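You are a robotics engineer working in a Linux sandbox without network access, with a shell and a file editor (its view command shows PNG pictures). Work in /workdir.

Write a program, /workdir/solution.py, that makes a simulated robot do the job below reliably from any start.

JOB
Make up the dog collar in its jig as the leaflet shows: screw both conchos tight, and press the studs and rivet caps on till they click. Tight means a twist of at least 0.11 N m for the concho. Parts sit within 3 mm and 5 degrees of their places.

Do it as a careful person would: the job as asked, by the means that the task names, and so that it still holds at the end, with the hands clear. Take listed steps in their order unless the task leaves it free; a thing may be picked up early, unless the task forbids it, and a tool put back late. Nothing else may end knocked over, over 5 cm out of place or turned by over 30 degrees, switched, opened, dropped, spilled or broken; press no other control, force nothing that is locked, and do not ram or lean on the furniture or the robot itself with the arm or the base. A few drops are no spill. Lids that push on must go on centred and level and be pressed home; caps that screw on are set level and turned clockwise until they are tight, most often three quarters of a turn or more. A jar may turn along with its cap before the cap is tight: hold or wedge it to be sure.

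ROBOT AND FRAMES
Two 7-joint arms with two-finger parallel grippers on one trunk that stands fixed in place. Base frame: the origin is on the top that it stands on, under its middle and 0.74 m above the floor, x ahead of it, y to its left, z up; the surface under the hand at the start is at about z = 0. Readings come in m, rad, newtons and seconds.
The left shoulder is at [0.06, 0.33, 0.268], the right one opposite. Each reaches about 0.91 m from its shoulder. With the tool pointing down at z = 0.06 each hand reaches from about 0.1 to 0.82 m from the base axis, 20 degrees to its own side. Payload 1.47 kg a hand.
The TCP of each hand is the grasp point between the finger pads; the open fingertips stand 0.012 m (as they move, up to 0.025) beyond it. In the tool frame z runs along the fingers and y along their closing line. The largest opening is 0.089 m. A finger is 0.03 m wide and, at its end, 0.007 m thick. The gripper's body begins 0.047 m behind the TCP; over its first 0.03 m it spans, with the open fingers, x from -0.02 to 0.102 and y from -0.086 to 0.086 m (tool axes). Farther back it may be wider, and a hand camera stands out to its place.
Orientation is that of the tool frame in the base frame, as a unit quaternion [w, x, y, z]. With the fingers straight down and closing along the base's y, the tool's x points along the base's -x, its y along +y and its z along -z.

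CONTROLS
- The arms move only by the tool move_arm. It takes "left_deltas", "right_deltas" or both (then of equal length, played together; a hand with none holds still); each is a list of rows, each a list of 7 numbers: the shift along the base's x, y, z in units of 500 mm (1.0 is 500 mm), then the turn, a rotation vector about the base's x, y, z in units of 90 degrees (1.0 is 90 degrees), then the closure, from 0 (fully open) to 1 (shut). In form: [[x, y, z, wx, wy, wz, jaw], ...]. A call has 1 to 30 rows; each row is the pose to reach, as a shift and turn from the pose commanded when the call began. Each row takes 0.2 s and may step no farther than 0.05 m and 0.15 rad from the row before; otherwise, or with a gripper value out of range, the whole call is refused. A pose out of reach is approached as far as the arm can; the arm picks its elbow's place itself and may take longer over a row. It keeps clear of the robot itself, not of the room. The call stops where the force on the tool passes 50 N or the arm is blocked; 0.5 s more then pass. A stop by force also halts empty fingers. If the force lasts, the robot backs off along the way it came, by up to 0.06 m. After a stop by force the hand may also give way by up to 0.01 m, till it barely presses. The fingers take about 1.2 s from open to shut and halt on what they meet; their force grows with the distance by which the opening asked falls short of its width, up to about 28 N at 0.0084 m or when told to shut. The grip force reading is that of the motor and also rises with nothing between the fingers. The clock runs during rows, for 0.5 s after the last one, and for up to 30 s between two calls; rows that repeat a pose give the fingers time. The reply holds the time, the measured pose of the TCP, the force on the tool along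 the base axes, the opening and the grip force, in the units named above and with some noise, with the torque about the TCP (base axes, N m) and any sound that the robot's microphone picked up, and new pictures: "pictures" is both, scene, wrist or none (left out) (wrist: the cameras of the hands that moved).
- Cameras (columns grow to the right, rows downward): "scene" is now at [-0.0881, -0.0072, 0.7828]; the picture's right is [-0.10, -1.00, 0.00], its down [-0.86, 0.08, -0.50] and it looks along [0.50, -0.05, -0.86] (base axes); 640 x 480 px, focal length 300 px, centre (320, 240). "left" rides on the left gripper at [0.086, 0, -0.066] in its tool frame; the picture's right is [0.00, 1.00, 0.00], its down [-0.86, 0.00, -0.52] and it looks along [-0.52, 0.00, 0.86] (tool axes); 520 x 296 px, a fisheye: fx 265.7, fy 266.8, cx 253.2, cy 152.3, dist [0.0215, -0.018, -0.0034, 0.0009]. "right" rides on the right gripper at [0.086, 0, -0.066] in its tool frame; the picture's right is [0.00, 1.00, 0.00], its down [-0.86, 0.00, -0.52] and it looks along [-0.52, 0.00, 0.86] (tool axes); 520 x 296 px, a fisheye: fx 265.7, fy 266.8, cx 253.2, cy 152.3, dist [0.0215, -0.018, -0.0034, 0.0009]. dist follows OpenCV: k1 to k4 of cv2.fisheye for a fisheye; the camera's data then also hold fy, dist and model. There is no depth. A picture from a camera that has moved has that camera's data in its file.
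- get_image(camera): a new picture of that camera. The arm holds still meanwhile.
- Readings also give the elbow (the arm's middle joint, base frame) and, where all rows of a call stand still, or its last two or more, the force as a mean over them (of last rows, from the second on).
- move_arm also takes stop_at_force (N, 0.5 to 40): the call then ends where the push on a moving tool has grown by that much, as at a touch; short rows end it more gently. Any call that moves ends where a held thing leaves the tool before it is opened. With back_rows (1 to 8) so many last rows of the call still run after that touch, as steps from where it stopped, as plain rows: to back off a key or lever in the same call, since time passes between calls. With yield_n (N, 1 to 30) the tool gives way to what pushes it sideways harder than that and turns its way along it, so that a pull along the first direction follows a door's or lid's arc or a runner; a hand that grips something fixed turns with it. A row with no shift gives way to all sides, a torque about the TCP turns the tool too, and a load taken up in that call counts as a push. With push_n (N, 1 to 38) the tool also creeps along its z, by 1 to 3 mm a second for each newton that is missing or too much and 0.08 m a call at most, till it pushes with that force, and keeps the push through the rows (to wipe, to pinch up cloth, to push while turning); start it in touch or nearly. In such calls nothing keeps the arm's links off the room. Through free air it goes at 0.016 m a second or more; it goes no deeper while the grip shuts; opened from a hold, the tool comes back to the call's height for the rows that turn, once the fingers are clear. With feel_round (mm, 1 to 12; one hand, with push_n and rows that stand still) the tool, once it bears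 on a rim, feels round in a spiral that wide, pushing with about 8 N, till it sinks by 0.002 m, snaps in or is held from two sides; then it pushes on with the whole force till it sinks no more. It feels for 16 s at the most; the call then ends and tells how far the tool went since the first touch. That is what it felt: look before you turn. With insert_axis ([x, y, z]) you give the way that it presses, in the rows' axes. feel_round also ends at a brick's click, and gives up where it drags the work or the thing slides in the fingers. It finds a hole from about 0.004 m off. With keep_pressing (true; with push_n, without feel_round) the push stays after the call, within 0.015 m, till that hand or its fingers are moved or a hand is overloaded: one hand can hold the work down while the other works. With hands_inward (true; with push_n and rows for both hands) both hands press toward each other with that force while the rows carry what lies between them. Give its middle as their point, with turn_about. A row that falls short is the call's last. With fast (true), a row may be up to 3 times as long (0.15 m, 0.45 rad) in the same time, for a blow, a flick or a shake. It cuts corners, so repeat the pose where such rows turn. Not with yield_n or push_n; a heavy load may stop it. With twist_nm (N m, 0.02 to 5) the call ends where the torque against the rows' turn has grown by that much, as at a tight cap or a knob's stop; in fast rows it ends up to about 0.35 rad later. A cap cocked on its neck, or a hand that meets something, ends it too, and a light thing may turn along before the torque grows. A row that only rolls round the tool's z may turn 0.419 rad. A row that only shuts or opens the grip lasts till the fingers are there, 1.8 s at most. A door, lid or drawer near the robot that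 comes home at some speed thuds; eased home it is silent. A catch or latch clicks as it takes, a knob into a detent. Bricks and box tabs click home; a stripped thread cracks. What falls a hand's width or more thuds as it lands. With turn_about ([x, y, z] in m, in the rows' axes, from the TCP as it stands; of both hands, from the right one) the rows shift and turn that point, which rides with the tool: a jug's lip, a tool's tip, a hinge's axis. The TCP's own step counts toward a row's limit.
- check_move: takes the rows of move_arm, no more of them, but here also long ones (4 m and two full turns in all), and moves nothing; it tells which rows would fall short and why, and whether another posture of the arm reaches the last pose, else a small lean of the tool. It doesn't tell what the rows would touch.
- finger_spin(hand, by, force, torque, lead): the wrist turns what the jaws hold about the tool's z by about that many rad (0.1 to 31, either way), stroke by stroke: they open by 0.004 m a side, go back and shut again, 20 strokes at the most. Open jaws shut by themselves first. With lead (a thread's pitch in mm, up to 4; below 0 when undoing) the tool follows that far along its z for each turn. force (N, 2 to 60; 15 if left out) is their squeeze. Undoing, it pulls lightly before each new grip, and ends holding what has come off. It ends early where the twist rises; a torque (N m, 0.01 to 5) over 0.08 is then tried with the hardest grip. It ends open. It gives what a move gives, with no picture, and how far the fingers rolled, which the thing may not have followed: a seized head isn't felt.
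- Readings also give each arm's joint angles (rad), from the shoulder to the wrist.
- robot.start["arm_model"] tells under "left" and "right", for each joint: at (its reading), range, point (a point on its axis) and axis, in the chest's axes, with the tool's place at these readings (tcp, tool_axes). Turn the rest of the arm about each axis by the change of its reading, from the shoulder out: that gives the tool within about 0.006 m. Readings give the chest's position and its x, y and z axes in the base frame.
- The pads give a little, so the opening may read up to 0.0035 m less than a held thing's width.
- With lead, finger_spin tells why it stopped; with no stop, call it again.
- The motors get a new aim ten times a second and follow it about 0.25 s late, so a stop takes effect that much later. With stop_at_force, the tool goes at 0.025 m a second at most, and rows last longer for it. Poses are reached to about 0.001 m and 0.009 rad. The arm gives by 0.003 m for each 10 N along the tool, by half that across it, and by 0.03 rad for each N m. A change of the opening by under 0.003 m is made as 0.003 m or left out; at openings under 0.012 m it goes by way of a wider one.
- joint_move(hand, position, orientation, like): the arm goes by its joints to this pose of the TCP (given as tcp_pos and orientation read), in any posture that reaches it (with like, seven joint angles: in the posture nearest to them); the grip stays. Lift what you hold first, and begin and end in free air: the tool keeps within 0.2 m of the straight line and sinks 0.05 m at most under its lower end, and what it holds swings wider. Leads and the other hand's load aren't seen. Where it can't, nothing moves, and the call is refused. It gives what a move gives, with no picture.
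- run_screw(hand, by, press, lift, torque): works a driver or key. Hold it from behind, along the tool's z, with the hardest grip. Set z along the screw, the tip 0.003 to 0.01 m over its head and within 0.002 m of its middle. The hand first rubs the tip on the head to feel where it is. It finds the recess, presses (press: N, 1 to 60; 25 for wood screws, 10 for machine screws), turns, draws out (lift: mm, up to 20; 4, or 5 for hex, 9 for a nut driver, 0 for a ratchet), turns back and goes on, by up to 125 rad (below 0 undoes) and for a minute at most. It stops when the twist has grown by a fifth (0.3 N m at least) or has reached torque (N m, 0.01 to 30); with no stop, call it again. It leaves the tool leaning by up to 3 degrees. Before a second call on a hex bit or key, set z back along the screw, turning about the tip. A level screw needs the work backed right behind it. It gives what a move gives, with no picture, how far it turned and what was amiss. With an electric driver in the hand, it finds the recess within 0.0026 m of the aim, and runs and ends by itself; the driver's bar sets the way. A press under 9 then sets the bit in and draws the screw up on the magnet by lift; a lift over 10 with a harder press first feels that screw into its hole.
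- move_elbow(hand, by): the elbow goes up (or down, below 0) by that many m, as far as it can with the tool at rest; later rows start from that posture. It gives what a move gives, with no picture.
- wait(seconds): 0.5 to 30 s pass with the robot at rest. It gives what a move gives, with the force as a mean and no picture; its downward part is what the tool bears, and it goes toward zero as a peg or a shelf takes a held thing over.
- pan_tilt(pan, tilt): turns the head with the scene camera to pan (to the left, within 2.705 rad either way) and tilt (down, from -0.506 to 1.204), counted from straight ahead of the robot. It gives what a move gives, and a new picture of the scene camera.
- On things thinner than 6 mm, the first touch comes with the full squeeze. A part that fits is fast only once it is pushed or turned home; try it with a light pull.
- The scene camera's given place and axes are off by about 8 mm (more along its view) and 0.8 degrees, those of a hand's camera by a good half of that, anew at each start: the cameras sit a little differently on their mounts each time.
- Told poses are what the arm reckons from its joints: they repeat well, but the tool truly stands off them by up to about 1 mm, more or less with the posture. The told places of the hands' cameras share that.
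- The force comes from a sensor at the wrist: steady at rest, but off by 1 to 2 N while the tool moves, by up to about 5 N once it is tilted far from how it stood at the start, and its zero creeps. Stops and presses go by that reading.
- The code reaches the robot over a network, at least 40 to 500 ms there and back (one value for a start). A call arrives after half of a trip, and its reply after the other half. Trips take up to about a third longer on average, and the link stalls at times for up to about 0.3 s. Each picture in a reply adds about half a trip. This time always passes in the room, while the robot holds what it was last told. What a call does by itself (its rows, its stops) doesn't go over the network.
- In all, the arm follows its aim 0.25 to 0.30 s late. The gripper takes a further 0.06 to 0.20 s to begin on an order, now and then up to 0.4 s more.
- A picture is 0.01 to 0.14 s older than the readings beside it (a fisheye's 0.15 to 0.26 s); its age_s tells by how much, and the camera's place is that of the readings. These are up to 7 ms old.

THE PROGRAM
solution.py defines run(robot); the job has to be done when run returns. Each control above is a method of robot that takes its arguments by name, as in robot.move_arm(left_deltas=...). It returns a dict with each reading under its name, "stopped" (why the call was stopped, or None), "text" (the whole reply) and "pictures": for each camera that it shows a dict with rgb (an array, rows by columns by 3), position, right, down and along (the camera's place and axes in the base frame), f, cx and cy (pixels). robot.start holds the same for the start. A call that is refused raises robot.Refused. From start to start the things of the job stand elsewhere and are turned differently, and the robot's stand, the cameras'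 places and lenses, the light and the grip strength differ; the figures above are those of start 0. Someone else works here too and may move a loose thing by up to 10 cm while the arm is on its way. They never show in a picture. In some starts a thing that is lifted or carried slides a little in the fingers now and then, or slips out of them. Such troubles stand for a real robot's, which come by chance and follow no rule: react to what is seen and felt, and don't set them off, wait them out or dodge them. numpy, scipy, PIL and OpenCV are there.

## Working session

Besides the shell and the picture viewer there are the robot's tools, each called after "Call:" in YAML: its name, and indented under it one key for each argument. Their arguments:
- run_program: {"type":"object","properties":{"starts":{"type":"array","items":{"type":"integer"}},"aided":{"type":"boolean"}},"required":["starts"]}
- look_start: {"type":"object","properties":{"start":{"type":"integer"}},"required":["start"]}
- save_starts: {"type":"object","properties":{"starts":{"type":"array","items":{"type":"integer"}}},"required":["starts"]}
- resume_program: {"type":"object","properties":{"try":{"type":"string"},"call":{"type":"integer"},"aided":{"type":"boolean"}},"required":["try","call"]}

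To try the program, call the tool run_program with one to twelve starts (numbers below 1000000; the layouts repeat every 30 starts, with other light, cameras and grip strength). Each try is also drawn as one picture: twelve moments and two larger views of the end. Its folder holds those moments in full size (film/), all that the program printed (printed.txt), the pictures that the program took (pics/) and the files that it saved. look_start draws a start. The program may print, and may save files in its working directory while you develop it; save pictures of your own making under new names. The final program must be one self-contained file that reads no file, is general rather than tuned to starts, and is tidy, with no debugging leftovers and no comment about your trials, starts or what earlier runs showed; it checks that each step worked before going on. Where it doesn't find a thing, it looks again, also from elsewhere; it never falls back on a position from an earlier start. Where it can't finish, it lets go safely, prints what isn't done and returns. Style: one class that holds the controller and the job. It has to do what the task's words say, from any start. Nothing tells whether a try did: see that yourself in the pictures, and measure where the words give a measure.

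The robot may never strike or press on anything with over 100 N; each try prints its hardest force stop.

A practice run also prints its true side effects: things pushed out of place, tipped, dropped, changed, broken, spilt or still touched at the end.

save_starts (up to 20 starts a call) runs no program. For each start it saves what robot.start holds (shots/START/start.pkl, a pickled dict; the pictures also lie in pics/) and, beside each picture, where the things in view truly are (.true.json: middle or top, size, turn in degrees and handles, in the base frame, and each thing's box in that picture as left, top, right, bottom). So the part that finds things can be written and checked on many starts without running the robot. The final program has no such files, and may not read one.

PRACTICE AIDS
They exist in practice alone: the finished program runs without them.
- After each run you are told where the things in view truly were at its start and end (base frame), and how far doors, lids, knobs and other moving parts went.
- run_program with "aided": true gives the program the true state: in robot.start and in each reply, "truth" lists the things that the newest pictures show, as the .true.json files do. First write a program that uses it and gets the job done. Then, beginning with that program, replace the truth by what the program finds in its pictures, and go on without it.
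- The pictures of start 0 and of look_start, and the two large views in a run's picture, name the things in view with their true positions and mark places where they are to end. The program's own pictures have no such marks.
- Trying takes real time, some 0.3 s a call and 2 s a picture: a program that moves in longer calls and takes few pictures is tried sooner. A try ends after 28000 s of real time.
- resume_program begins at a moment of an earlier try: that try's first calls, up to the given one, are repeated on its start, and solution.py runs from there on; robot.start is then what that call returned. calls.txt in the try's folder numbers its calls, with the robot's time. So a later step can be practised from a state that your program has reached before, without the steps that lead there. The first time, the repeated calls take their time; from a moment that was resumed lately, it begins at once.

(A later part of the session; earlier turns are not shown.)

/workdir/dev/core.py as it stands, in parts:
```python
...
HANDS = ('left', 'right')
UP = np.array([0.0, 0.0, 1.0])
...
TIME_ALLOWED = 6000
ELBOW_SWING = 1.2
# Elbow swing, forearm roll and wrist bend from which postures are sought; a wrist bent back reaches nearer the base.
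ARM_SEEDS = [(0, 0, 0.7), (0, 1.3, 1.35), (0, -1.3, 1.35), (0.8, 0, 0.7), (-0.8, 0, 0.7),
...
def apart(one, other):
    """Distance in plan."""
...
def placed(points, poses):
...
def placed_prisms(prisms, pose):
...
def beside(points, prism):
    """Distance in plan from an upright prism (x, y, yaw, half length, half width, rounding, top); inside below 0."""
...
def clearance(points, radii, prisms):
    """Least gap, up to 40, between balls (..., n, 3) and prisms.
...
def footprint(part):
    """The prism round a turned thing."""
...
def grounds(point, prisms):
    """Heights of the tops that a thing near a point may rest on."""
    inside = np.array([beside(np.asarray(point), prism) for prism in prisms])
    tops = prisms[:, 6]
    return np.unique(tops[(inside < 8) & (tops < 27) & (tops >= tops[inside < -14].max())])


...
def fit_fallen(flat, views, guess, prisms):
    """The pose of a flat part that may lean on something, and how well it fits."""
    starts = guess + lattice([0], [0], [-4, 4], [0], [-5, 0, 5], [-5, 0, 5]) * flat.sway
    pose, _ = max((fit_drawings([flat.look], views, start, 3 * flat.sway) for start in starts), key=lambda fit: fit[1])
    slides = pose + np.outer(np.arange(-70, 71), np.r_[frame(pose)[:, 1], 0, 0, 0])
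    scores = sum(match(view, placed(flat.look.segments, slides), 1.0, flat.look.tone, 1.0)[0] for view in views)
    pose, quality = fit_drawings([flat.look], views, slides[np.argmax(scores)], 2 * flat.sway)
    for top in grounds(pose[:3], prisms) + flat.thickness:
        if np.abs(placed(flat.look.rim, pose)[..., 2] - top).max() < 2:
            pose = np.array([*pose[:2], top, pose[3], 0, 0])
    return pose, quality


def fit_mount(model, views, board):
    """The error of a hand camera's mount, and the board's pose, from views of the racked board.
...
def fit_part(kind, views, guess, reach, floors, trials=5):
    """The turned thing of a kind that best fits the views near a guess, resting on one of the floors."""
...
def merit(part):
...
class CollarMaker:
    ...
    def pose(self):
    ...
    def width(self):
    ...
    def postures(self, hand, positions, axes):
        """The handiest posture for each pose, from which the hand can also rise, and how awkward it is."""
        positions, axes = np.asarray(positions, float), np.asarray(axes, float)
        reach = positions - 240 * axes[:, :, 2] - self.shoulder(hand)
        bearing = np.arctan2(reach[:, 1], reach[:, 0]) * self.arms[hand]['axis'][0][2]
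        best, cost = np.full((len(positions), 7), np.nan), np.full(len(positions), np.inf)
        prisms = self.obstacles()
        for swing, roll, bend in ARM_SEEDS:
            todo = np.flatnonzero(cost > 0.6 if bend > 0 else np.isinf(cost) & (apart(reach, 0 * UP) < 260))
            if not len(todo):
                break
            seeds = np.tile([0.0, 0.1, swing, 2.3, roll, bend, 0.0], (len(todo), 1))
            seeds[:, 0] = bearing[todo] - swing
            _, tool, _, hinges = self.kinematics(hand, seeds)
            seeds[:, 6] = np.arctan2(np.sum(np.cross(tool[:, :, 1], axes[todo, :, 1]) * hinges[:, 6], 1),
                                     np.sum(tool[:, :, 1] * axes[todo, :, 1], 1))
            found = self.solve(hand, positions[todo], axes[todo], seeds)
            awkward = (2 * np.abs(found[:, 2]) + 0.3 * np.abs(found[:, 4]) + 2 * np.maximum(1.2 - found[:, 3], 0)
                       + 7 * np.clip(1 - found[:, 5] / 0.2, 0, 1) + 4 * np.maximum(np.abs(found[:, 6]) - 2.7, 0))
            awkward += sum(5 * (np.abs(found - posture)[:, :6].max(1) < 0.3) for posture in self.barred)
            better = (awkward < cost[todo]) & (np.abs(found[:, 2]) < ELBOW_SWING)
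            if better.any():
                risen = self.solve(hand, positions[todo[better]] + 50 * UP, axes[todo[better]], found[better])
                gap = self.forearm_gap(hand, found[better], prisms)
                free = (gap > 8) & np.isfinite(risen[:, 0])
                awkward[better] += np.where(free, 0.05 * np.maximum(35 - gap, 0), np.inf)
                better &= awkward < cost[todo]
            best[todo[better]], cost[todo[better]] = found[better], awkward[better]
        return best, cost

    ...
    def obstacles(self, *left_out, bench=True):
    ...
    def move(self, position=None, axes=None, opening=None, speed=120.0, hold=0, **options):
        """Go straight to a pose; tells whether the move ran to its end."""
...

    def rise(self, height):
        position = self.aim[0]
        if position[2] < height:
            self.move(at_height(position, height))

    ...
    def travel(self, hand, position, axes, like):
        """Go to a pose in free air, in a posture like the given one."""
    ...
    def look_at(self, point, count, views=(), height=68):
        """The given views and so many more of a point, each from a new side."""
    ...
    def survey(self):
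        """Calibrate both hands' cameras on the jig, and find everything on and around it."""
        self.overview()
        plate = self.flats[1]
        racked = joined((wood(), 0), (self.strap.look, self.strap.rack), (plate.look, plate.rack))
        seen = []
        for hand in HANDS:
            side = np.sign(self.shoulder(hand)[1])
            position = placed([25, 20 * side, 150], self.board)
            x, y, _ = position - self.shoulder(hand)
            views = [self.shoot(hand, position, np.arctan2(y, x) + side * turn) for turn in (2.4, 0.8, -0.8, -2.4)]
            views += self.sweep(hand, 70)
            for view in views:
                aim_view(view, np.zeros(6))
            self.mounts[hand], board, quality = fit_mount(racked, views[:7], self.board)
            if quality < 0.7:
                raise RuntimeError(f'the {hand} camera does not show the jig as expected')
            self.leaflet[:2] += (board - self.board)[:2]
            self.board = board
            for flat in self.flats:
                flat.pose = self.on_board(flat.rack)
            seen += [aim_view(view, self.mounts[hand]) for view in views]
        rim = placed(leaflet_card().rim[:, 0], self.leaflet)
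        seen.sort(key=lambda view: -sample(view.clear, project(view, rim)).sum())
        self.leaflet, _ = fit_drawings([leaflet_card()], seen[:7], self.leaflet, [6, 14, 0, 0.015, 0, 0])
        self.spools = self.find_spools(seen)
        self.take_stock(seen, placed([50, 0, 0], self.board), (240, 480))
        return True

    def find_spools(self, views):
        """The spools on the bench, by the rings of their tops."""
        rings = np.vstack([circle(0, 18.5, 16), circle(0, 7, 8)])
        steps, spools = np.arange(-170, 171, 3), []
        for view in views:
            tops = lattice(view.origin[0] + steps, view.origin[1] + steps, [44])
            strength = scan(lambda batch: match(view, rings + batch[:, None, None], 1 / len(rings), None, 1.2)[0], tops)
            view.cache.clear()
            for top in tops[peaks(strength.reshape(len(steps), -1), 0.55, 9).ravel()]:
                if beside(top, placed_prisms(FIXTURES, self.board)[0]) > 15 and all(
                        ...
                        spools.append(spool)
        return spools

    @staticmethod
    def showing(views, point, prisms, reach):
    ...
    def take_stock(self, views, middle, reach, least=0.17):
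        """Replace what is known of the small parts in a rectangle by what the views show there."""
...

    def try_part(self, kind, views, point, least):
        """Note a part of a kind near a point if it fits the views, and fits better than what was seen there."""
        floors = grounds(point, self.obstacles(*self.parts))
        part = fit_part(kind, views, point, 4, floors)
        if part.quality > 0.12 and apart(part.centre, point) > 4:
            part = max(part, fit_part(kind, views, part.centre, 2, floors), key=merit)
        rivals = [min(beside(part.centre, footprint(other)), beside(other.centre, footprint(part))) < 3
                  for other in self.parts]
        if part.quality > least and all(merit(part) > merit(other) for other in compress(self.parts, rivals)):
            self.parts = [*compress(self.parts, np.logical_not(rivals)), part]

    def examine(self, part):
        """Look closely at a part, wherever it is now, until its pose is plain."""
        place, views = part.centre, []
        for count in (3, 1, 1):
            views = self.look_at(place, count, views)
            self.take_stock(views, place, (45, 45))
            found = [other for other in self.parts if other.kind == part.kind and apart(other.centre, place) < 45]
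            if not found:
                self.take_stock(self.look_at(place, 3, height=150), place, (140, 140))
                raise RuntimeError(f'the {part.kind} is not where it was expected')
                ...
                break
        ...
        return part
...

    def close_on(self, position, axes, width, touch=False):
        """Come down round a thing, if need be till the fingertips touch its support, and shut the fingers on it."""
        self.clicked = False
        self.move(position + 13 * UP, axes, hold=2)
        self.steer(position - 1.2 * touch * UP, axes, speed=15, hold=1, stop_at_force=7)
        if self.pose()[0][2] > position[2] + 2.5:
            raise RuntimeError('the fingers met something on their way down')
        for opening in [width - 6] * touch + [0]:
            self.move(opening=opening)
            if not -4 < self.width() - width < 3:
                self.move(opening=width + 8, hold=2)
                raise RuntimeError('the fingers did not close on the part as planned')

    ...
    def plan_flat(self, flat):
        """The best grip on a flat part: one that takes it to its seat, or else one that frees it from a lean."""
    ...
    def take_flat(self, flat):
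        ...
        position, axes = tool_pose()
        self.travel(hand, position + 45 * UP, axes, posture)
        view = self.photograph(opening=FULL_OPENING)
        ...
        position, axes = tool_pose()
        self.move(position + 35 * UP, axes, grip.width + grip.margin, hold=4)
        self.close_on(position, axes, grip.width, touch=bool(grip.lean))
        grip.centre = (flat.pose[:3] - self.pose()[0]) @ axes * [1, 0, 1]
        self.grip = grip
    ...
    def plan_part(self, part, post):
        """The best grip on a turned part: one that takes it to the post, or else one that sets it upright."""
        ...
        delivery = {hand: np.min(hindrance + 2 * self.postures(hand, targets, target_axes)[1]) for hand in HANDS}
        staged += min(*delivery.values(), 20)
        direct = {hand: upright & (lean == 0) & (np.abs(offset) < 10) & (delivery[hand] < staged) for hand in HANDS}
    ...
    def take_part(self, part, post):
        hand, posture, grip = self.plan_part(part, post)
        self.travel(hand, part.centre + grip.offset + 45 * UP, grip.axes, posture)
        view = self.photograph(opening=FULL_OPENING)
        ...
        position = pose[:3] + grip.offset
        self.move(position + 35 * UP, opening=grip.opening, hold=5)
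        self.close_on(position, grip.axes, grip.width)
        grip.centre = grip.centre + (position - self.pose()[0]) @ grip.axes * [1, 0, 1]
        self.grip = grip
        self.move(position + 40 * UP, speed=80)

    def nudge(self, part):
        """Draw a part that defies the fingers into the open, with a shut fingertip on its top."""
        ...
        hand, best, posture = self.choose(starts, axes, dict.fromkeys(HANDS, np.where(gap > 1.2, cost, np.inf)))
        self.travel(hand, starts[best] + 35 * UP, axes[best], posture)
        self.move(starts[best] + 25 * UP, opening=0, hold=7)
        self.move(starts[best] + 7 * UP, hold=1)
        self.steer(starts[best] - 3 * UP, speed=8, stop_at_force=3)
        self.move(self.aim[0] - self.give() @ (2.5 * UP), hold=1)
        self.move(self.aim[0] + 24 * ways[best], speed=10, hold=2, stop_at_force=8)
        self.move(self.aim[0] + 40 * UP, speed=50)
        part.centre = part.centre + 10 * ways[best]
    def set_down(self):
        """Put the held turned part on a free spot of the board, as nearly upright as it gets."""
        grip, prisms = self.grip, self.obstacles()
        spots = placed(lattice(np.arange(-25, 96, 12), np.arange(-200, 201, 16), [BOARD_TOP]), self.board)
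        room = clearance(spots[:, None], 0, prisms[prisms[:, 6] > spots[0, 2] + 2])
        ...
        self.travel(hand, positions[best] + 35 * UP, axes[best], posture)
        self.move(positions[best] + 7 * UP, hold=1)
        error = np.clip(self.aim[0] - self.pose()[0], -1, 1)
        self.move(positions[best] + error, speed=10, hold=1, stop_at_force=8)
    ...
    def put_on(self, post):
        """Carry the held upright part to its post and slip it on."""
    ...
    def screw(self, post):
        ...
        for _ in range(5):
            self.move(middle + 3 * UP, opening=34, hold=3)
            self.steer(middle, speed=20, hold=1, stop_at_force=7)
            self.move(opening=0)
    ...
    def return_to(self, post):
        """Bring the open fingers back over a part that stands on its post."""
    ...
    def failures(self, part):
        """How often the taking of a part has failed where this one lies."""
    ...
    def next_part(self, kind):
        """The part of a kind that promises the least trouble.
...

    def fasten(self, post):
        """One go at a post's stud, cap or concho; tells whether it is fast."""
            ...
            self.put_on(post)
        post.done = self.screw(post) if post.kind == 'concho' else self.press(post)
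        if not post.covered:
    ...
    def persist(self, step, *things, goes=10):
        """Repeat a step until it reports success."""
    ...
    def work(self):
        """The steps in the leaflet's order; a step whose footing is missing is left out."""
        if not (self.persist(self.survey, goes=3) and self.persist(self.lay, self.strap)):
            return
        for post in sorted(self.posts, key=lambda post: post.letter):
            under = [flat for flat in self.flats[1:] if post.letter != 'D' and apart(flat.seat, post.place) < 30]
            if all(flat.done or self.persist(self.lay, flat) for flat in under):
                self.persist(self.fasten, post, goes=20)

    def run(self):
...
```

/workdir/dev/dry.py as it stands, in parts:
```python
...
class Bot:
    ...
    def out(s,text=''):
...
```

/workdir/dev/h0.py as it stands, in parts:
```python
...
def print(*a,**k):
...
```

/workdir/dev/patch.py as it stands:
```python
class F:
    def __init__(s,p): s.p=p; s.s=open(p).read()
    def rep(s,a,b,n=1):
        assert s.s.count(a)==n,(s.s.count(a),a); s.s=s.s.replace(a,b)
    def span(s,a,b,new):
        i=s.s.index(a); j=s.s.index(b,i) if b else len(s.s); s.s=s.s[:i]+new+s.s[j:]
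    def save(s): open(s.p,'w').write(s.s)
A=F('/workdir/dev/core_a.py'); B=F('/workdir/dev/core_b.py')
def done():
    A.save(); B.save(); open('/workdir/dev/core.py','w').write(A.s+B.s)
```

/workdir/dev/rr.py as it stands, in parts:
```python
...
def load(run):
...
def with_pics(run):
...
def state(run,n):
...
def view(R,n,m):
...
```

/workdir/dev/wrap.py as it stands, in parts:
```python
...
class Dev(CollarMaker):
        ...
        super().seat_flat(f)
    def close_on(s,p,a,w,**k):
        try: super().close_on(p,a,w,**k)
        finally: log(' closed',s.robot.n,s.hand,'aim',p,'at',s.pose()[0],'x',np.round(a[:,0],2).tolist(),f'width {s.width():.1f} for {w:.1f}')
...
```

```bash
cd /workdir/dev; ./py rr.py 030_start183 577-607 | cut -c1-210
cat > t_183.py <<'E'
from rr import *
from core import *
np.set_printoptions(precision=2,suppress=True,linewidth=200)
run='030_start183'; R=load(run); m=state(run,565); m.state=R[564][2]; m.robot=SimpleNamespace(Refused=KeyError)
print(m.board,m.barred,m.hand)
for p in m.parts+m.spools: print(p.kind,p.centre,p.axis,round(p.quality,2),np.round(footprint(p),1))
part=[p for p in m.parts if apart(p.centre,[224,-450])<10][0]
def ch(positions,axes,costs):
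    for h in HANDS:
        ok=np.isfinite(costs[h]); print(h,ok.sum(),costs[h].min())
        if ok.any():
            i=np.argsort(costs[h])[:min(12,ok.sum())]; q,c=m.postures(h,positions[i],axes[i]); print(np.c_[positions[i],axes[i][:,:,0],costs[h][i],c])
    raise SystemExit
m.choose=ch
m.plan_part(part,m.posts[8])
E
./py t_183.py
```

```text
577 1414.4 r joint  p[279. -476.  80.] F[0. -0.1 0.4] w88.5 g0.1 
578 1415.6 r move_ 2r[0. 0. 0.] {'pictures': 'wrist'} p[279. -476.1  80. ] F[0.1 0. 0.3] w88.5 g0.0 
579 1421.3 r joint  p[309.3 -279.9 156.7] F[0.3 -0.2 0.2] w88.5 g0.2 
580 1424.2 r joint  p[465.4 -429.1 182.6] F[0. -0.1 0.4] w88.5 g0.1 
581 1427.0 r joint  p[222.8 -460.4  73.4] F[0.6 -0.1 0. ] w88.5 g0.1 
582 1429.4 r move_ 8r[0.  0. -10.] p[225.1 -461.5  70.2] F[-1.4 4.3 22.6] w18.0 g27.7 
583 1430.6 r move_ 2r[0.  0. -18.] p[227.3 -462.3  72.6] F[-0.3 1.5 12. ] w10.7 g27.8 stops so far: 1, the hardest at 70 N | stopped in row 1 (right hand): the force on the tool passed its limit 
584 1431.9 r move_ 24r[-4.1  2.1 -37.1] {'stop_at_force': 3} p[227.4 -462.4  74.2] F[1.2 0.4 5.9] w6.5 g28.0 stops so far: 1, the hardest at 70 N | stopped in row 2 (right hand): the force on the tool changed b
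585 1433.2 r move_ 2r[-0.2 0.1 -0.7] p[226.5 -462.3  73.8] F[0.7 0. 6.7] w6.0 g27.7 stops so far: 1, the hardest at 70 N
586 1435.0 r move_ 14r[9.2 22.2 0. ] {'stop_at_force': 8} p[227.4 -457.2  72.7] F[0.4 0.1 0.6] w0.0 g20.6 stops so far: 1, the hardest at 70 N | stopped in row 5 (right hand): the force on the tool changed by a
587 1436.6 r move_ 4r[0. 0. 40.] p[227.2 -457.7 111.9] F[0.2 -0.4 0.4] w0.0 g20.0 stops so far: 1, the hardest at 70 N
588 1441.8 r joint  p[278. -476.1  80.4] F[0.2 0.1 0.3] w0.0 g20.5 stops so far: 1, the hardest at 70 N
589 1444.3 r move_ 2r[0. 0. 0.] {'pictures': 'wrist'} p[278.2 -476.1  80.3] F[0.3 0.2 0.4] w88.7 g0.1 stops so far: 1, the hardest at 70 N
590 1451.2 r joint  p[263. -491.  80.4] F[0.1 -0.1 0.2] w88.7 g0.1 stops so far: 1, the hardest at 70 N
591 1452.4 r move_ 2r[0. 0. 0.] {'pictures': 'wrist'} p[263. -491.  80.4] F[0.1 -0.1 0.1] w88.7 g0.0 stops so far: 1, the hardest at 70 N
592 1457.6 r joint  p[263.1 -490.9  79.9] F[0.5 -0.3 0.2] w88.7 g0.0 stops so far: 1, the hardest at 70 N
593 1458.8 r move_ 2r[0. 0. 0.] {'pictures': 'wrist'} p[263.1 -490.9  79.9] F[0.5 -0.2 0.2] w88.7 g0.1 stops so far: 1, the hardest at 70 N
594 1461.8 r joint  p[278.2 -464.9  79.8] F[0. 0. 0.] w88.7 g0.1 stops so far: 1, the hardest at 70 N
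595 1463.0 r move_ 2r[0. 0. 0.] {'pictures': 'wrist'} p[278.1 -465.1  79.8] F[0.1 0. 0.2] w88.7 g0.1 stops so far: 1, the hardest at 70 N
596 1467.9 r joint  p[272.6 -473.9  80.6] F[0.5 -0.2 0.3] w88.7 g0.1 stops so far: 1, the hardest at 70 N
597 1469.2 r move_ 2r[0. 0. 0.] {'pictures': 'wrist'} p[272.6 -473.8  80.5] F[0.6 -0.3 0.4] w88.7 g0.0 stops so far: 1, the hardest at 70 N
598 1478.0 r joint  p[218.5 -522.8 250.6] F[0.2 -0.2 0.1] w88.7 g0.0 stops so far: 1, the hardest at 70 N
599 1481.7 r joint  p[-329.8 -689.8 365.6] F[0.2 -0.2 0.4] w88.7 g0.2 stops so far: 1, the hardest at 70 N
600 1484.7 l joint  p[349.9 193.8 299.7] F[-1.  0.3 0. ] w0.0 g22.4 stops so far: 1, the hardest at 70 N
601 1487.6 l joint  p[443.8 -146.2 302. ] F[-0.9 0.4 -0.2] w0.0 g21.9 stops so far: 1, the hardest at 70 N
602 1490.5 l joint  p[228.4 -428.4  75.1] F[-1.1 0.3 -0.1] w0.0 g22.3 stops so far: 1, the hardest at 70 N
603 1493.8 l move_ 2r[0. 0. 0.] {'pictures': 'wrist'} p[228.4 -428.4  75. ] F[-1.1 0.4 0. ] w88.7 g0.0 stops so far: 1, the hardest at 70 N
604 1496.1 l move_ 6r[-0.1 -1. -10. ] p[228.2 -430.  64.7] F[-1.  0.3 -0.3] w24.8 g0.1 stops so far: 1, the hardest at 70 N
605 1497.5 l move_ 3r[0.  0. -22.] p[230.5 -435.9  59.3] F[0. -0.4 13.4] w27.5 g4.7 stops so far: 1, the hardest at 70 N
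606 1499.1 l move_ 6r[-0.7  0.7 -13. ] {'stop_at_force': 7} p[230.6 -436.9  60.1] F[-1.2 1.7 2.5] w25.5 g0.1 stops so far: 1, the hardest at 70 N | stopped in row 4 (left hand): the force on the tool changed by
607 1500.3 l move_ 2r[0.  0. 24.5] p[230.9 -436.1  82.9] F[-1.1 0.3 -0.3] w24.8 g0.1 stops so far: 1, the hardest at 70 N

[278.91 -54.61   0.    -0.     0.     0.  ] [] right
stud [425.91 270.58   6.82] [-0.66  0.76  0.  ] 0.27 [425.9 270.6   2.3   9.    6.8   0.   13.6]
stud [ 224.16 -449.83    6.96] [-0.9   0.43  0.02] 0.44 [ 224.2 -449.9    2.7    9.1    6.8    0.    13.7]
spool [ 179.86 -479.96   22.16] [0.01 0.   1.  ] 1.28 [ 179.9 -480.     0.     0.2    0.    18.5   44.3]
spool [ 249.58 -480.03   22.2 ] [0.01 0.01 1.  ] 1.24 [ 249.6 -480.     0.6    0.2    0.    18.5   44.4]
spool [ 319.72 -480.01   22.14] [-0.01  0.    1.  ] 1.04 [ 319.7 -480.     2.6    0.2    0.    18.5   44.3]
left 0 inf
right 0 inf
```

```bash
cd /workdir/dev; L=../runs/030_start205/log.txt; sed -n '18,90p' $L | grep -v "^    fit\|register" | cut -c1-230 | head -60
```

```text
   <spool [ 319.9 -480.    22.2] tilt 1 az 151 q 1.08 d 0.00>
== 48 t=122 cpu=113 lay strap
 closed 54 right aim [362.9 -55.5  44.3] at [362.9 -55.5  44.8] x [-0.0, -1.0, 0.0] width 32.8 for 33.0
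 holds strap [-0.  -0.  19.3] w 33 sink 2.5 lean 0.0 margin 9.0 direct True [0.0, 0.0, -1.0]
   . 57 joint_move [259.1 -43.7  68.3] [-0.2, 0.0, -0.5] stopped (right hand): the held thing left the tool; the commanded pose is now the measured one
 let go 58 at [259.1 -43.7  68.3] lean 0 strap F [-0.2, 0.2, -0.5]
!! SETBACK 58 lay seat_flat seat_flat travel swing command the part slipped out of the fingers
== 59 t=172 cpu=115 lay strap
    fallen q 1.43 [260.7 -41.5  20.7] [  0.1   0.  -22.6] from [261.4  33.9  20. ] [0.2 0.  0. ]
 found 69 strap [260.7 -41.5  20.7] [  0.1   0.  -22.6] TRUE  [261. -41.  19.] tilt 20 yaw -90.0 err [-0.3 -0.5  1.7]
!! SETBACK 69 lay take_flat take_flat plan_flat choose no hand can get there
== 69 t=194 cpu=129 lay strap
    fallen q 1.45 [260.8 -41.3  21.1] [  0.1  -0.  -23. ] from [262.1 -39.8  20. ] [0.2 0.  0. ]
 found 79 strap [260.8 -41.3  21.1] [  0.1  -0.  -23. ] TRUE  [261. -41.  19.] tilt 20 yaw -90.0 err [-0.2 -0.3  2.1]
!! SETBACK 79 lay take_flat take_flat plan_flat choose no hand can get there
== 79 t=227 cpu=142 lay strap
    fallen q 1.39 [260.7 -41.3  20.9] [  0.   -0.  -23.1] from [262.5 -39.8  20. ] [0.2 0.  0. ]
 found 89 strap [260.7 -41.3  20.9] [  0.   -0.  -23.1] TRUE  [261. -41.  19.] tilt 20 yaw -90.0 err [-0.3 -0.3  1.9]
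!! SETBACK 89 lay take_flat take_flat plan_flat choose no hand can get there
== 89 t=260 cpu=156 lay strap
    fallen q 1.43 [260.7 -41.5  20.9] [  0.1  -0.  -22.7] from [263.2 -43.9  20. ] [-0.4  0.   0. ]
 found 99 strap [260.7 -41.5  20.9] [  0.1  -0.  -22.7] TRUE  [261. -41.  19.] tilt 20 yaw -90.0 err [-0.3 -0.5  1.9]
!! SETBACK 99 lay take_flat take_flat plan_flat choose no hand can get there
== 99 t=292 cpu=170 lay strap
    fallen q 1.41 [260.9 -41.4  21. ] [  0.   -0.  -22.2] from [262.7 -39.4  20. ] [0.2 0.  0. ]
 found 109 strap [260.9 -41.4  21. ] [  0.   -0.  -22.2] TRUE  [261. -41.  19.] tilt 20 yaw -90.0 err [-0.1 -0.4  2. ]
!! SETBACK 109 lay take_flat take_flat plan_flat choose no hand can get there
== 109 t=326 cpu=183 lay strap
    fallen q 1.44 [260.8 -41.4  21.3] [  0.1   0.  -23.5] from [263.3 -39.7  20. ] [0.2 0.  0. ]
 found 119 strap [260.8 -41.4  21.3] [  0.1   0.  -23.5] TRUE  [261. -41.  19.] tilt 20 yaw -90.0 err [-0.2 -0.4  2.3]
!! SETBACK 119 lay take_flat take_flat plan_flat choose no hand can get there
== 119 t=360 cpu=197 lay strap
    fallen q 1.54 [260.8 -41.4  20.8] [  0.    0.  -23.2] from [260.7 -39.2  20. ] [0. 0. 0.]
 found 129 strap [260.8 -41.4  20.8] [  0.    0.  -23.2] TRUE  [261. -41.  19.] tilt 20 yaw -90.0 err [-0.2 -0.4  1.8]
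!! SETBACK 129 lay take_flat take_flat plan_flat choose no hand can get there
== 129 t=393 cpu=210 lay strap
    fallen q 1.53 [260.8 -41.4  21. ] [  0.1  -0.  -20.1] from [261.8 -40.   20. ] [0.4 0.  0. ]
 found 139 strap [260.8 -41.4  21. ] [  0.1  -0.  -20.1] TRUE  [261. -41.  19.] tilt 20 yaw -90.0 err [-0.2 -0.4  2. ]
 closed 146 right aim [262.3 -73.2  40.3] at [262.4 -72.8  39.8] x [-0.0, 0.97, -0.25] width 32.0 for 32.2
 holds strap [35.4 -0.  10.4] w 32 sink -0.3 lean -0.25 margin 9.0 direct False [-0.23, -0.34, -0.91]
!! SETBACK 148 lay the strap needs another grip
 let go 153 at [362.8 -67.4  50.1] lean -14 strap F [-0.2, -0.3, -0.4]
== 154 t=464 cpu=224 lay strap
    fallen q 1.50 [364.  -35.7  25.6] [-0.3 -0.1 -1.7] from [365.2 -42.8  20. ] [-0.2  0.   0. ]
 found 164 strap [364.  -35.7  25.6] [-0.3 -0.1 -1.7] TRUE  [364. -35.  24.] tilt 0 yaw -90.0 err [-0.  -0.7  1.6]
 closed 170 right aim [363.4 -35.3  44.4] at [363.5 -35.7  44.5] x [0.0, 1.0, -0.0] width 32.8 for 33.0
 holds strap [ 0.4 -0.  18.9] w 33 sink 2.5 lean 0.0 margin 9.0 direct True [0.0, 0.0, -1.0]
 felt 177 True calls 2 aim [209.8 -42.7  42.2] at [209.9 -42.6  42.9] entered<43.7 grip [-0.1  0.2 18.7]
 let go 178 at [209.9 -42.6  42.9] lean -0 strap F [-0.2, -0.4, -0.5]
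```

```bash
cd /workdir/dev; cat > p_tmp.py <<'E'
from patch import *
A.rep('''    inside = np.array([beside(np.asarray(point), prism) for prism in prisms])
    tops = prisms[:, 6]
    return np.unique(tops[(inside < 8) & (tops < 27) & (tops >= tops[inside < -14].max())])
''','''    prisms = prisms[prisms[:, 6] < 27]
    inside, tops = np.array([beside(np.asarray(point), prism) for prism in prisms]), prisms[:, 6]
    return np.unique(tops[(inside < 8) & (tops >= tops[inside < -14].max())])
''')
A.rep('''            pose = np.array([*pose[:2], top, pose[3], 0, 0])
    return pose, quality
''','''            pose = np.array([*pose[:2], top, pose[3], 0, 0])
    lowest = min(placed(flat.look.rim[:, 0] - flat.thickness * UP, pose), key=lambda point: point[2])
    pose[2] += max(grounds(lowest, prisms)[0] - lowest[2], 0)
    return pose, quality
''')
A.rep('''ELBOW_SWING = 1.2
''','''# The fingers are set this far over a grip, where they clear the tallest thing on the bench.
HOVER = 50 * UP
ELBOW_SWING = 1.2
''')
B.rep("positions[todo[better]] + 50 * UP,","positions[todo[better]] + HOVER,")
B.rep('''    def rise(self, height):
''','''    def lower(self, position, **options):
        """Go down through what should be free air, ready to stop at a touch."""
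        if not self.move(position, speed=25, stop_at_force=10, **options):
            raise RuntimeError('something is in the way of the hand')

    def rise(self, height):
''')
B.span('''    def try_part(self''','''    def examine(''','''    def try_part(self, kind, views, point, least):
        """Note a part of a kind near a point if it fits the views, and fits better than what was seen there.

        It can't lie inside another thing, and the brass plate must not pass for a brass cap.
        """
        prisms, plate = self.obstacles(*self.parts, bench=False), self.flats[1]
        floors = grounds(point, prisms)
        part = fit_part(kind, views, point, 4, floors)
        if part.quality > 0.12 and apart(part.centre, point) > 4:
            part = max(part, fit_part(kind, views, part.centre, 2, floors), key=merit)
        least += 0.27 * (kind == 'cap' and beside(part.centre, placed_prisms(plate.prisms, plate.pose)[0]) < 6)
        rivals = [min(beside(part.centre, footprint(other)), beside(other.centre, footprint(part))) < 3
                  for other in self.parts]
        if (part.quality > least and clearance(part.centre[None], 0, prisms) > 1
                and all(merit(part) > merit(other) for other in compress(self.parts, rivals))):
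            self.parts = [*compress(self.parts, np.logical_not(rivals)), part]

''')
B.rep('''        self.spools = self.find_spools(seen)
''','''        self.find_spools(seen)
''')
B.rep('''        """The spools on the bench, by the rings of their tops."""''','''        """Note the spools that the views show, by the rings of their tops."""''')
B.rep('''        return spools

''','''        self.spools = spools + [old for old in self.spools if all(apart(old.centre, new.centre) > 45 for new in spools)]

''')
B.rep('''            views = self.look_at(place, count, views)
            self.take_stock(views, place, (45, 45))
''','''            views = self.look_at(place, count, views)
            if self.setbacks:
                self.find_spools(views)
            self.take_stock(views, place, (45, 45))
''')
B.rep('''    def close_on(self, position, axes, width, touch=False):
        """Come down round a thing, if need be till the fingertips touch its support, and shut the fingers on it."""
        self.clicked = False
        self.move(position + 13 * UP, axes, hold=2)
''','''    def close_on(self, position, axes, width, opening, touch=False):
        """Come down round a thing, if need be till the fingertips touch its support, and shut the fingers on it."""
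        self.clicked = False
        self.move(position + HOVER, axes, opening, hold=6)
        self.lower(position + 13 * UP, hold=2)
''')
B.rep('''        for opening in [width - 6] * touch + [0]:
            self.move(opening=opening)
            if not -4 < self.width() - width < 3:
                self.move(opening=width + 8, hold=2)
''','''        for squeeze in [width - 6] * touch + [0]:
            self.move(opening=squeeze)
            if not -4 < self.width() - width < 3:
                self.move(opening=opening, hold=2)
''')
B.rep("self.travel(hand, position + 45 * UP, axes, posture)","self.travel(hand, position + HOVER, axes, posture)")
B.rep('''        self.move(position + 35 * UP, axes, grip.width + grip.margin, hold=4)
        self.close_on(position, axes, grip.width, touch=bool(grip.lean))
''','''        self.close_on(position, axes, grip.width, grip.width + grip.margin, touch=bool(grip.lean))
''')
B.rep("part.centre + grip.offset + 45 * UP,","part.centre + grip.offset + HOVER,")
B.rep('''        self.move(position + 35 * UP, opening=grip.opening, hold=5)
        self.close_on(position, grip.axes, grip.width)
''','''        self.close_on(position, grip.axes, grip.width, grip.opening)
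''')
B.rep('''        self.move(position + 40 * UP, speed=80)

    def nudge''','''        self.move(position + HOVER, speed=80)

    def nudge''')
B.rep('''        self.travel(hand, starts[best] + 35 * UP, axes[best], posture)
        self.move(starts[best] + 25 * UP, opening=0, hold=7)
        self.move(starts[best] + 7 * UP, hold=1)
''','''        self.travel(hand, starts[best] + HOVER, axes[best], posture)
        self.move(opening=0, hold=7)
        self.lower(starts[best] + 7 * UP, hold=1)
''')
B.rep("self.move(self.aim[0] + 40 * UP, speed=50)","self.move(self.aim[0] + HOVER, speed=50)")
B.rep("np.arange(-25, 96, 12)","np.arange(-13, 96, 12)")
B.rep("        self.move(positions[best] + 7 * UP, hold=1)\n","        self.lower(positions[best] + 7 * UP, hold=1)\n")
B.rep("            self.move(middle + 3 * UP, opening=34, hold=3)\n","            self.lower(middle + 3 * UP, opening=34, hold=3)\n")
B.rep("staged += min(*delivery.values(), 20)","staged += min(*delivery.values(), 60)")
B.span('''    def fasten(self, post):''','''        post.done = self.screw''','''    def fetch(self, part, post):
        """Take up a part, or every few failures shift it instead; tells whether it is held."""
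        self.troubles.append(part.centre)
        part = self.examine(part)
        if self.failures(part) % 3 == 0 < self.failures(part):
            self.nudge(part)
            return False
        self.take_part(part, post)
        self.troubles.pop()
        return True

    def make_room(self, post):
        """One go at clearing loose parts away from a post; tells whether there is none to clear."""
        strays = [part for part in self.parts
                  if apart(part.centre, placed(post.place, self.board)) < 45 and self.failures(part) < 5]
        if strays and self.fetch(strays[0], post):
            self.set_down()
        return not strays

    def fasten(self, post):
        """One go at a post's stud, cap or concho; tells whether it is fast."""
        if not self.make_room(post):
            return False
        if post.covered:
            self.return_to(post)
        else:
            if not self.fetch(self.next_part(post.kind), post):
                return False
            if not self.grip.direct:
                self.set_down()
                return False
            self.put_on(post)
''')
B.rep('''        """The steps in the leaflet's order; a step whose footing is missing is left out."""
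        if not (self.persist(self.survey, goes=3) and self.persist(self.lay, self.strap)):
            return
        for post in sorted(self.posts, key=lambda post: post.letter):
            under = [flat for flat in self.flats[1:] if post.letter != 'D' and apart(flat.seat, post.place) < 30]
            if all(flat.done or self.persist(self.lay, flat) for flat in under):
                self.persist(self.fasten, post, goes=20)
''','''        """The steps in the leaflet's order, then once more those that failed or had no footing."""
        if not (self.persist(self.survey, goes=3) and self.persist(self.lay, self.strap, goes=20)):
            return
        for post in 2 * sorted(self.posts, key=lambda post: post.letter):
            if not post.done:
                under = [flat for flat in self.flats[1:] if post.letter != 'D' and apart(flat.seat, post.place) < 30]
                self.persist(self.make_room, post)
                if all(flat.done or self.persist(self.lay, flat) for flat in under):
                    self.persist(self.fasten, post, goes=16)
''')
done()
E
./py p_tmp.py; awk 'length>120' core.py; sed -i 's/    def close_on(s,p,a,w,\*\*k):/    def close_on(s,p,a,w,o,**k):/; s/try: super().close_on(p,a,w,\*\*k)/try: super().close_on(p,a,w,o,**k)/' wrap.py; cat dry.py | head -80
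```

```text
"""dev only: kinematic dry run of the planners with true places"""
import sys,pickle,time,traceback; sys.path.insert(0,'/workdir/dev')
import numpy as np, core
from core import *
np.set_printoptions(precision=2,suppress=True,linewidth=200)
KIND={'rivet cap':'cap','concho':'concho','cone stud':'stud'}
L=pickle.load(open('/workdir/dev/layouts.pkl','rb'))
class Bot:
    class Refused(Exception): pass
    def __init__(s,n):
        s.start=pickle.load(open(f'/workdir/shots/{n}/start.pkl','rb')); s.st=dict(s.start); s.calls=0; s.pics=0; s.t=0; s.warn=[]
    def put(s,hand,q):
        p,R,_,_=s.m.kinematics(hand,q[None]); x,y,z,w=Rotation.from_matrix(R[0]).as_quat()
        s.st[hand+'_tcp_pos']=p[0]/1000; s.st[hand+'_orientation']=[w,x,y,z]; s.st[hand+'_joint angles']=q
    def out(s,text=''):
        s.calls+=1; s.st['text']=text; s.st['stopped']=None; return dict(s.st)
    def joint_move(s,hand,position,orientation,like):
        s.t+=1+np.abs(np.array(like)-s.st[hand+'_joint angles']).max(); s.put(hand,np.array(like)); return s.out()
    def move_arm(s,left_deltas=None,right_deltas=None,**kw):
        hand='left' if left_deltas else 'right'; rows=np.array(left_deltas or right_deltas); assert len(rows)<=30
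        st=np.diff(np.vstack([np.zeros(7),rows]),axis=0)
        assert np.linalg.norm(st[:,:3],axis=1).max()*500<=50.01 and np.linalg.norm(st[:,3:6],axis=1).max()*np.pi/2<=0.15,rows
        assert np.isfinite(rows).all()
        q=np.array(s.st[hand+'_joint angles']); p,R,_,_=s.m.kinematics(hand,q[None]); r=rows[-1]; s.t+=0.2*len(rows)+0.8
        s.pics+='pictures' in kw
        q2=s.m.solve(hand,p+r[:3]*500,rotation(r[3:6]*np.pi/2)@R,[q])[0]
        w=(1-r[6])*89
        s.st[hand+'_width']=max(w,s.m.between)/1000
        if np.isnan(q2).any():
            s.warn.append(('reach',hand,p[0].round(),(r[:3]*500).round())); return s.out('out of reach')
        s.put(hand,q2); return s.out('')
    def finger_spin(s,**kw): return s.out('torque asked for')
core.fit_drawings=lambda m,v,g,sp:(np.array(g,float),1.5)
core.blank=lambda *a:0
core.climb=lambda sc,start,*a:np.array(start,float)
core.part_match=lambda k,v,p,*a:(np.ones(len(p)),np.ones(len(p)))
class Dry(CollarMaker):
    between=0
    def photograph(s,position=None,opening=None):
        s.move(position,opening=opening,hold=1,pictures='wrist'); p,R=s.pose()
        return SimpleNamespace(tcp=p,tool=R,origin=p+R@CAMERA_AXES@CAMERA_OFFSET)
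    def survey(s):
        for hand in HANDS:
            s.take_over(hand); x,y,z=s.aim[0]; s.move([min(x,330),y,max(z,330)],speed=200)
        for hand in HANDS: s.take_over(hand); s.park()
        T=L[s.n]; g=lambda nm:[t for t in T if nm in t['name']]
        s.board=np.r_[np.array(g('strap')[0]['centre'][:2])*1000-[83,0],0,0,0,0]
        t=(g('leaflet')+[dict(centre=(s.board[:3]+[285,50,0])/1000,yaw=-90)])[0]; s.leaflet=np.r_[np.array(t['centre'][:2])*1000,0,np.radians(t['yaw']+90),0,0]
        s.leaflet[:2]-=79.5*np.array([np.cos(s.leaflet[3]),np.sin(s.leaflet[3])])
        for f in s.flats: f.pose=s.on_board(f.rack)
        for hand in HANDS:
            side=np.sign(s.shoulder(hand)[1]); position=placed([25,20*side,150],s.board); x,y,_=position-s.shoulder(hand)
            [s.shoot(hand,position,np.arctan2(y,x)+side*turn) for turn in (2.4,0.8,-0.8,-2.4)]; s.sweep(hand,70)
        rnd=np.random.default_rng(s.n+s.seed)
        for t in T:
            if t['name'] in KIND:
                ax=tilted(np.radians(t['tilt']),np.radians(t['yaw']) if not s.seed else rnd.uniform(0,7)); k=KIND[t['name']]; c=np.array(t['centre'])*1000
                s.parts.append(SimpleNamespace(kind=k,centre=c,axis=ax,quality=1,doubt=0))
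            if 'spool' in t['name']: s.spools.append(SimpleNamespace(kind='spool',centre=np.array(t['centre'])*1000,axis=UP))
        return True
    def examine(s,part): s.look_at(part.centre,3); return part
    def register(s,views): pass
    def gauge(s,e): return e[2]
    def nudge(s,p): s.note.append('NUDGE'); super().nudge(p)
    def find_flat(s,f): return s.look_at(f.pose[:3],2)
    def take_flat(s,f): super().take_flat(f); g=s.grip; s.note.append(f'{s.hand[0]}{f.name[:3]}{g.width:.0f}/{g.centre[0]:.0f}/{g.sink}')
    def close_on(s,p,a,w,**k):
        s.between=w; super().close_on(p,a,w,**k)
    def let_go(s):
        g=s.grip; s.between=0; super().let_go()
        if hasattr(g.thing,'kind'):
            p=g.thing; t=np.degrees(np.arccos(p.axis[2]))
            if any(p is q for q in s.parts):
                s.note.append(f'{s.hand[0]}{p.kind[:2]}{s.t0:.0f}>{t:.0f}'+(str(p.centre[:2].round()) if s.t0<1 else ''))
                p.axis=UP if t<32 else tilted(np.pi/2,np.arctan2(p.axis[1],p.axis[0])); p.centre[2]=12+extent(p.kind,p.axis,-UP)
        else: g.thing.pose[2]=g.thing.seat[2]
    def take_part(s,part,post):
        s.t0=np.degrees(np.arccos(part.axis[2])); s.cur=part
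        try: super().take_part(part,post)
        except RuntimeError as e: raise RuntimeError(f'{e} take {part.kind} {(part.centre-s.board[:3]).round()} tilt {s.t0:.0f}')
```

```bash
cd /workdir/dev; sed -i 's/def close_on(s,p,a,w,\*\*k):/def close_on(s,p,a,w,o,**k):/; s/super().close_on(p,a,w,\*\*k)/super().close_on(p,a,w,o,**k)/' dry.py
cat > t_204.py <<'E'
from rr import *
from core import *
import core,time
np.set_printoptions(precision=2,suppress=True,linewidth=200)
run='030_start204'; R=with_pics(run); m=state(run,89); m.state=R[89][2]; m.robot=SimpleNamespace(Refused=KeyError)
ns=[n for n in range(90,102) if R[n][2].get('pictures')]; print(ns)
V=[view(R,n,m) for n in ns]
fp=core.fit_part
def spy(*a,**k):
    p=fp(*a,**k); print('     fit',p.kind,p.centre,round(p.quality,2)); return p
core.fit_part=spy
m.take_stock(V[3:],np.array([372,11,18.]),(140,140))
for p in m.parts: print(p.kind,p.centre,p.axis,round(p.quality,2))
t=time.time(); m.find_spools(V[:3]); print(time.time()-t,[s.centre for s in m.spools])
print('close views at the plate')
for a,b in ((85,89),):
    V=[view(R,n,m) for n in range(a,b+1) if R[n][2].get('pictures')]
    m.take_stock(V,placed([-70,12,20],m.board),(60,60))
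    for p in m.parts: print(p.kind,p.centre,p.axis,round(p.quality,2))
run='030_start205'; R=load(run); m=state(run,69); m.state=R[69][2]; m.robot=SimpleNamespace(Refused=KeyError); f=m.strap
for P in ([260.7,-41.5,20.7,.1,0,-22.6],[260.8,-41.3,21.1,.1,0,-23],[260.7,-41.3,20.9,0,0,-23.1],[260.9,-41.4,21,0,0,-22.2],[260.8,-41.4,21.3,.1,0,-23.5]):
    pose=np.r_[P[:3],np.radians(P[3:])]; prisms=m.obstacles(f)
    lowest = min(placed(f.look.rim[:, 0] - f.thickness * UP, pose), key=lambda point: point[2])
    pose[2] += max(grounds(lowest, prisms)[0] - lowest[2], 0); f.pose=pose
    try: h,q,g=m.plan_flat(f); print(pose[:3],h,g.sink,g.lean,g.centre,g.direct)
    except RuntimeError as e: print(pose[:3],e)
E
./py t_204.py
```

```text
[91, 93, 95, 97, 99, 101]
     fit cap [256.3  -13.29  18.36] 0.35
     fit cap [255.36 -14.87  18.36] 0.36
     fit cap [262.18 -19.31  27.76] 0.29
     fit cap [258.3  -16.71  18.11] 0.32
     fit stud [473.03 130.41   6.8 ] 0.27
     fit cap [270.56  30.3   27.64] 0.31
     fit cap [270.32  30.5   27.64] 0.31
     fit cap [483.63 -76.18   6.  ] 0.53
     fit stud [479.98  46.28   9.  ] 0.26
     fit stud [480.01  46.24   9.01] 0.26
     fit stud [484.84  46.48   7.94] 0.21
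     fit stud [484.32  50.79  10.1 ] 0.09
     fit concho [471.84 126.82  12.23] 0.24
     fit concho [471.83 126.83  12.24] 0.24
     fit stud [484.63  54.65   8.55] 0.15
     fit stud [484.71  51.43   8.94] 0.05
     fit concho [482.22  51.13  13.04] 0.51
     fit concho [483.91  50.89   7.3 ] 0.78
     fit cap [269.3    7.68  20.69] 0.15
     fit cap [269.32   7.69  20.69] 0.15
     fit cap [317.04 -62.64  18.  ] 0.31
     fit cap [257.83  65.59  26.4 ] 0.11
     fit stud [477.9  126.06   5.58] 0.2
     fit stud [477.79 125.95   5.58] 0.2
stud [374.26 300.63  18.96] [0.81 0.59 0.02] 0.39
stud [ 433.67 -305.87   18.87] [ 0.72 -0.69  0.01] 0.44
stud [498.61 177.9    7.38] [-0.43 -0.9   0.07] 0.39
stud [ 321.43 -332.23   18.83] [-0.83 -0.56  0.  ] 0.28
stud [ 290.33 -325.12   18.8 ] [0.97 0.23 0.  ] 0.34
concho [ 318.14 -270.19   19.27] [-0.01  0.02  1.  ] 0.62
cap [483.63 -76.18   6.  ] [0. 0. 1.] 0.53
concho [471.83 126.83  12.24] [0.47 0.15 0.87] 0.24
concho [483.91  50.89   7.3 ] [-0.02  0.01  1.  ] 0.78
cap [317.04 -62.64  18.  ] [0. 0. 1.] 0.31
0.4206852912902832 [array([ 229.54, -430.28,   22.13]), array([ 299.65, -430.35,   22.19]), array([ 369.94, -430.35,   22.19])]
close views at the plate
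     fit cap [260.4   -9.51  26.37] 0.26
     fit cap [265.68 -25.48  26.4 ] 0.25
     fit cap [265.7  -25.49  26.4 ] 0.25
     fit cap [262.18  21.01  27.6 ] 0.31
     fit cap [258.7   38.08  27.65] 0.26
     fit cap [266.42   4.79  28.37] 0.22
     fit cap [269.36   6.36  18.4 ] 0.19
     fit cap [262.19  20.99  27.6 ] 0.31
     fit cap [262.19  20.99  27.6 ] 0.31
     fit cap [252.18   4.83  26.3 ] 0.16
     fit cap [251.22   4.46  22.9 ] 0.18
     fit cap [265.81  64.72  18.4 ] 0.15
     fit cap [266.34  66.96  18.41] 0.15
stud [374.26 300.63  18.96] [0.81 0.59 0.02] 0.39
stud [ 433.67 -305.87   18.87] [ 0.72 -0.69  0.01] 0.44
stud [498.61 177.9    7.38] [-0.43 -0.9   0.07] 0.39
stud [ 321.43 -332.23   18.83] [-0.83 -0.56  0.  ] 0.28
stud [ 290.33 -325.12   18.8 ] [0.97 0.23 0.  ] 0.34
concho [ 318.14 -270.19   19.27] [-0.01  0.02  1.  ] 0.62
cap [483.63 -76.18   6.  ] [0. 0. 1.] 0.53
concho [471.83 126.83  12.24] [0.47 0.15 0.87] 0.24
concho [483.91  50.89   7.3 ] [-0.02  0.01  1.  ] 0.78
cap [317.04 -62.64  18.  ] [0. 0. 1.] 0.31
[260.7  -41.5   21.57] right -0.3 -0.25 [35.92 -1.35 10.17] False
[260.8  -41.3   21.67] right -0.3 -0.25 [35.93 -1.37 10.07] False
[260.7  -41.3   21.69] right -0.3 -0.25 [35.93 -1.37 10.05] False
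[260.9  -41.4   21.47] right -0.3 0.25 [-35.92   1.32  10.26] False
[260.8  -41.4   21.79] right -0.3 -0.25 [35.93 -1.4   9.96] False
```

```bash
cd /workdir/dev; echo '{"bad":14,"time":3000,"state":"/workdir/runs/030_start183/state_0555.pkl"}' > cfg.json; cat ../solution.py; grep -n "^ *55[3-7]\b" ../runs/030_start183/calls.txt | cut -c1-150
```

```text
import sys; sys.path.insert(0,'/workdir/dev')
from wrap import run
553:553 1345.6 s move_arm
554:554 1348.3 s move_arm
555:555 1349.6 s move_arm
556:556 1352.4 s joint_move
557:557 1354.5 s joint_move
```

Call:
resume_program:
  try: "030_start183"
  call: 555
  aided: true

```text
start 183: the program ran to its end; ended at 1706 s after 144 calls; force stops 1, the hardest at 81 N; side effects: none; picture: runs/031_start183/film.png
truly, at the start (base frame, m): tan face strap middle [0.363, -0.055, 0.024], turned -90.0 degrees; brass collar plate middle [0.288, 0.02, 0.022], turned -90.0 degrees; red rosette middle [0.288, -0.155, 0.023], turned -90.0 degrees; red rosette middle [0.288, -0.215, 0.023], turned -90.0 degrees; lead ring tab middle [0.361, 0.207, 0.036], turned -90.0 degrees; rivet cap middle [0.461, 0.203, 0.006], turned -157.0 degrees; rivet cap middle [0.413, 0.086, 0.006], turned 100.0 degrees; concho middle [0.439, -0.082, 0.007], turned 102.0 degrees; concho middle [0.395, -0.405, 0.007], turned -67.0 degrees; cone stud middle [0.426, 0.271, 0.007], turned -137.0 degrees; cone stud middle [0.408, 0.155, 0.007], turned -72.0 degrees; cone stud middle [0.305, 0.097, 0.019], turned 32.0 degrees; cone stud middle [0.271, -0.257, 0.019], turned -179.0 degrees; cone stud middle [0.224, -0.45, 0.007], turned -114.0 degrees; cone stud middle [0.319, -0.298, 0.019], turned -122.0 degrees;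 collar leaflet middle [0.55, -0.109, 0.133], turned -90.0 degrees
truly, at the end (base frame, m): tan face strap middle [0.209, -0.043, 0.018], turned -90.0 degrees; brass collar plate middle [0.209, -0.043, 0.021], turned -90.0 degrees; red rosette middle [0.209, 0.053, 0.021], turned -90.0 degrees; red rosette middle [0.21, -0.139, 0.021], turned -93.0 degrees; lead ring tab middle [0.21, 0.133, 0.034], turned -89.0 degrees; rivet cap middle [0.209, -0.067, 0.028], turned 149.0 degrees; rivet cap middle [0.209, -0.019, 0.028], turned 11.0 degrees; concho middle [0.209, 0.053, 0.029], turned 17.0 degrees; concho middle [0.209, -0.139, 0.029], turned -80.0 degrees; cone stud middle [0.209, -0.209, 0.029], turned 166.0 degrees; cone stud middle [0.209, 0.091, 0.029], turned 68.0 degrees; cone stud middle [0.209, 0.015, 0.029], turned -59.0 degrees; cone stud middle [0.209, -0.177, 0.029], turned 121.0 degrees; cone stud middle [0.209, -0.101, 0.029], turned -50.0 degrees; folded orange t-shirt middle [0.113, 0.716, 0.029], turned -89.0 degrees; folded orange t-shirt middle [0.13, 0.721, 0.009], turned -91.0 degrees
Setback: no hand can get there.
Setback: no hand can get there.
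Setback: the right arm was stopped on its way.
The collar is made up.
```

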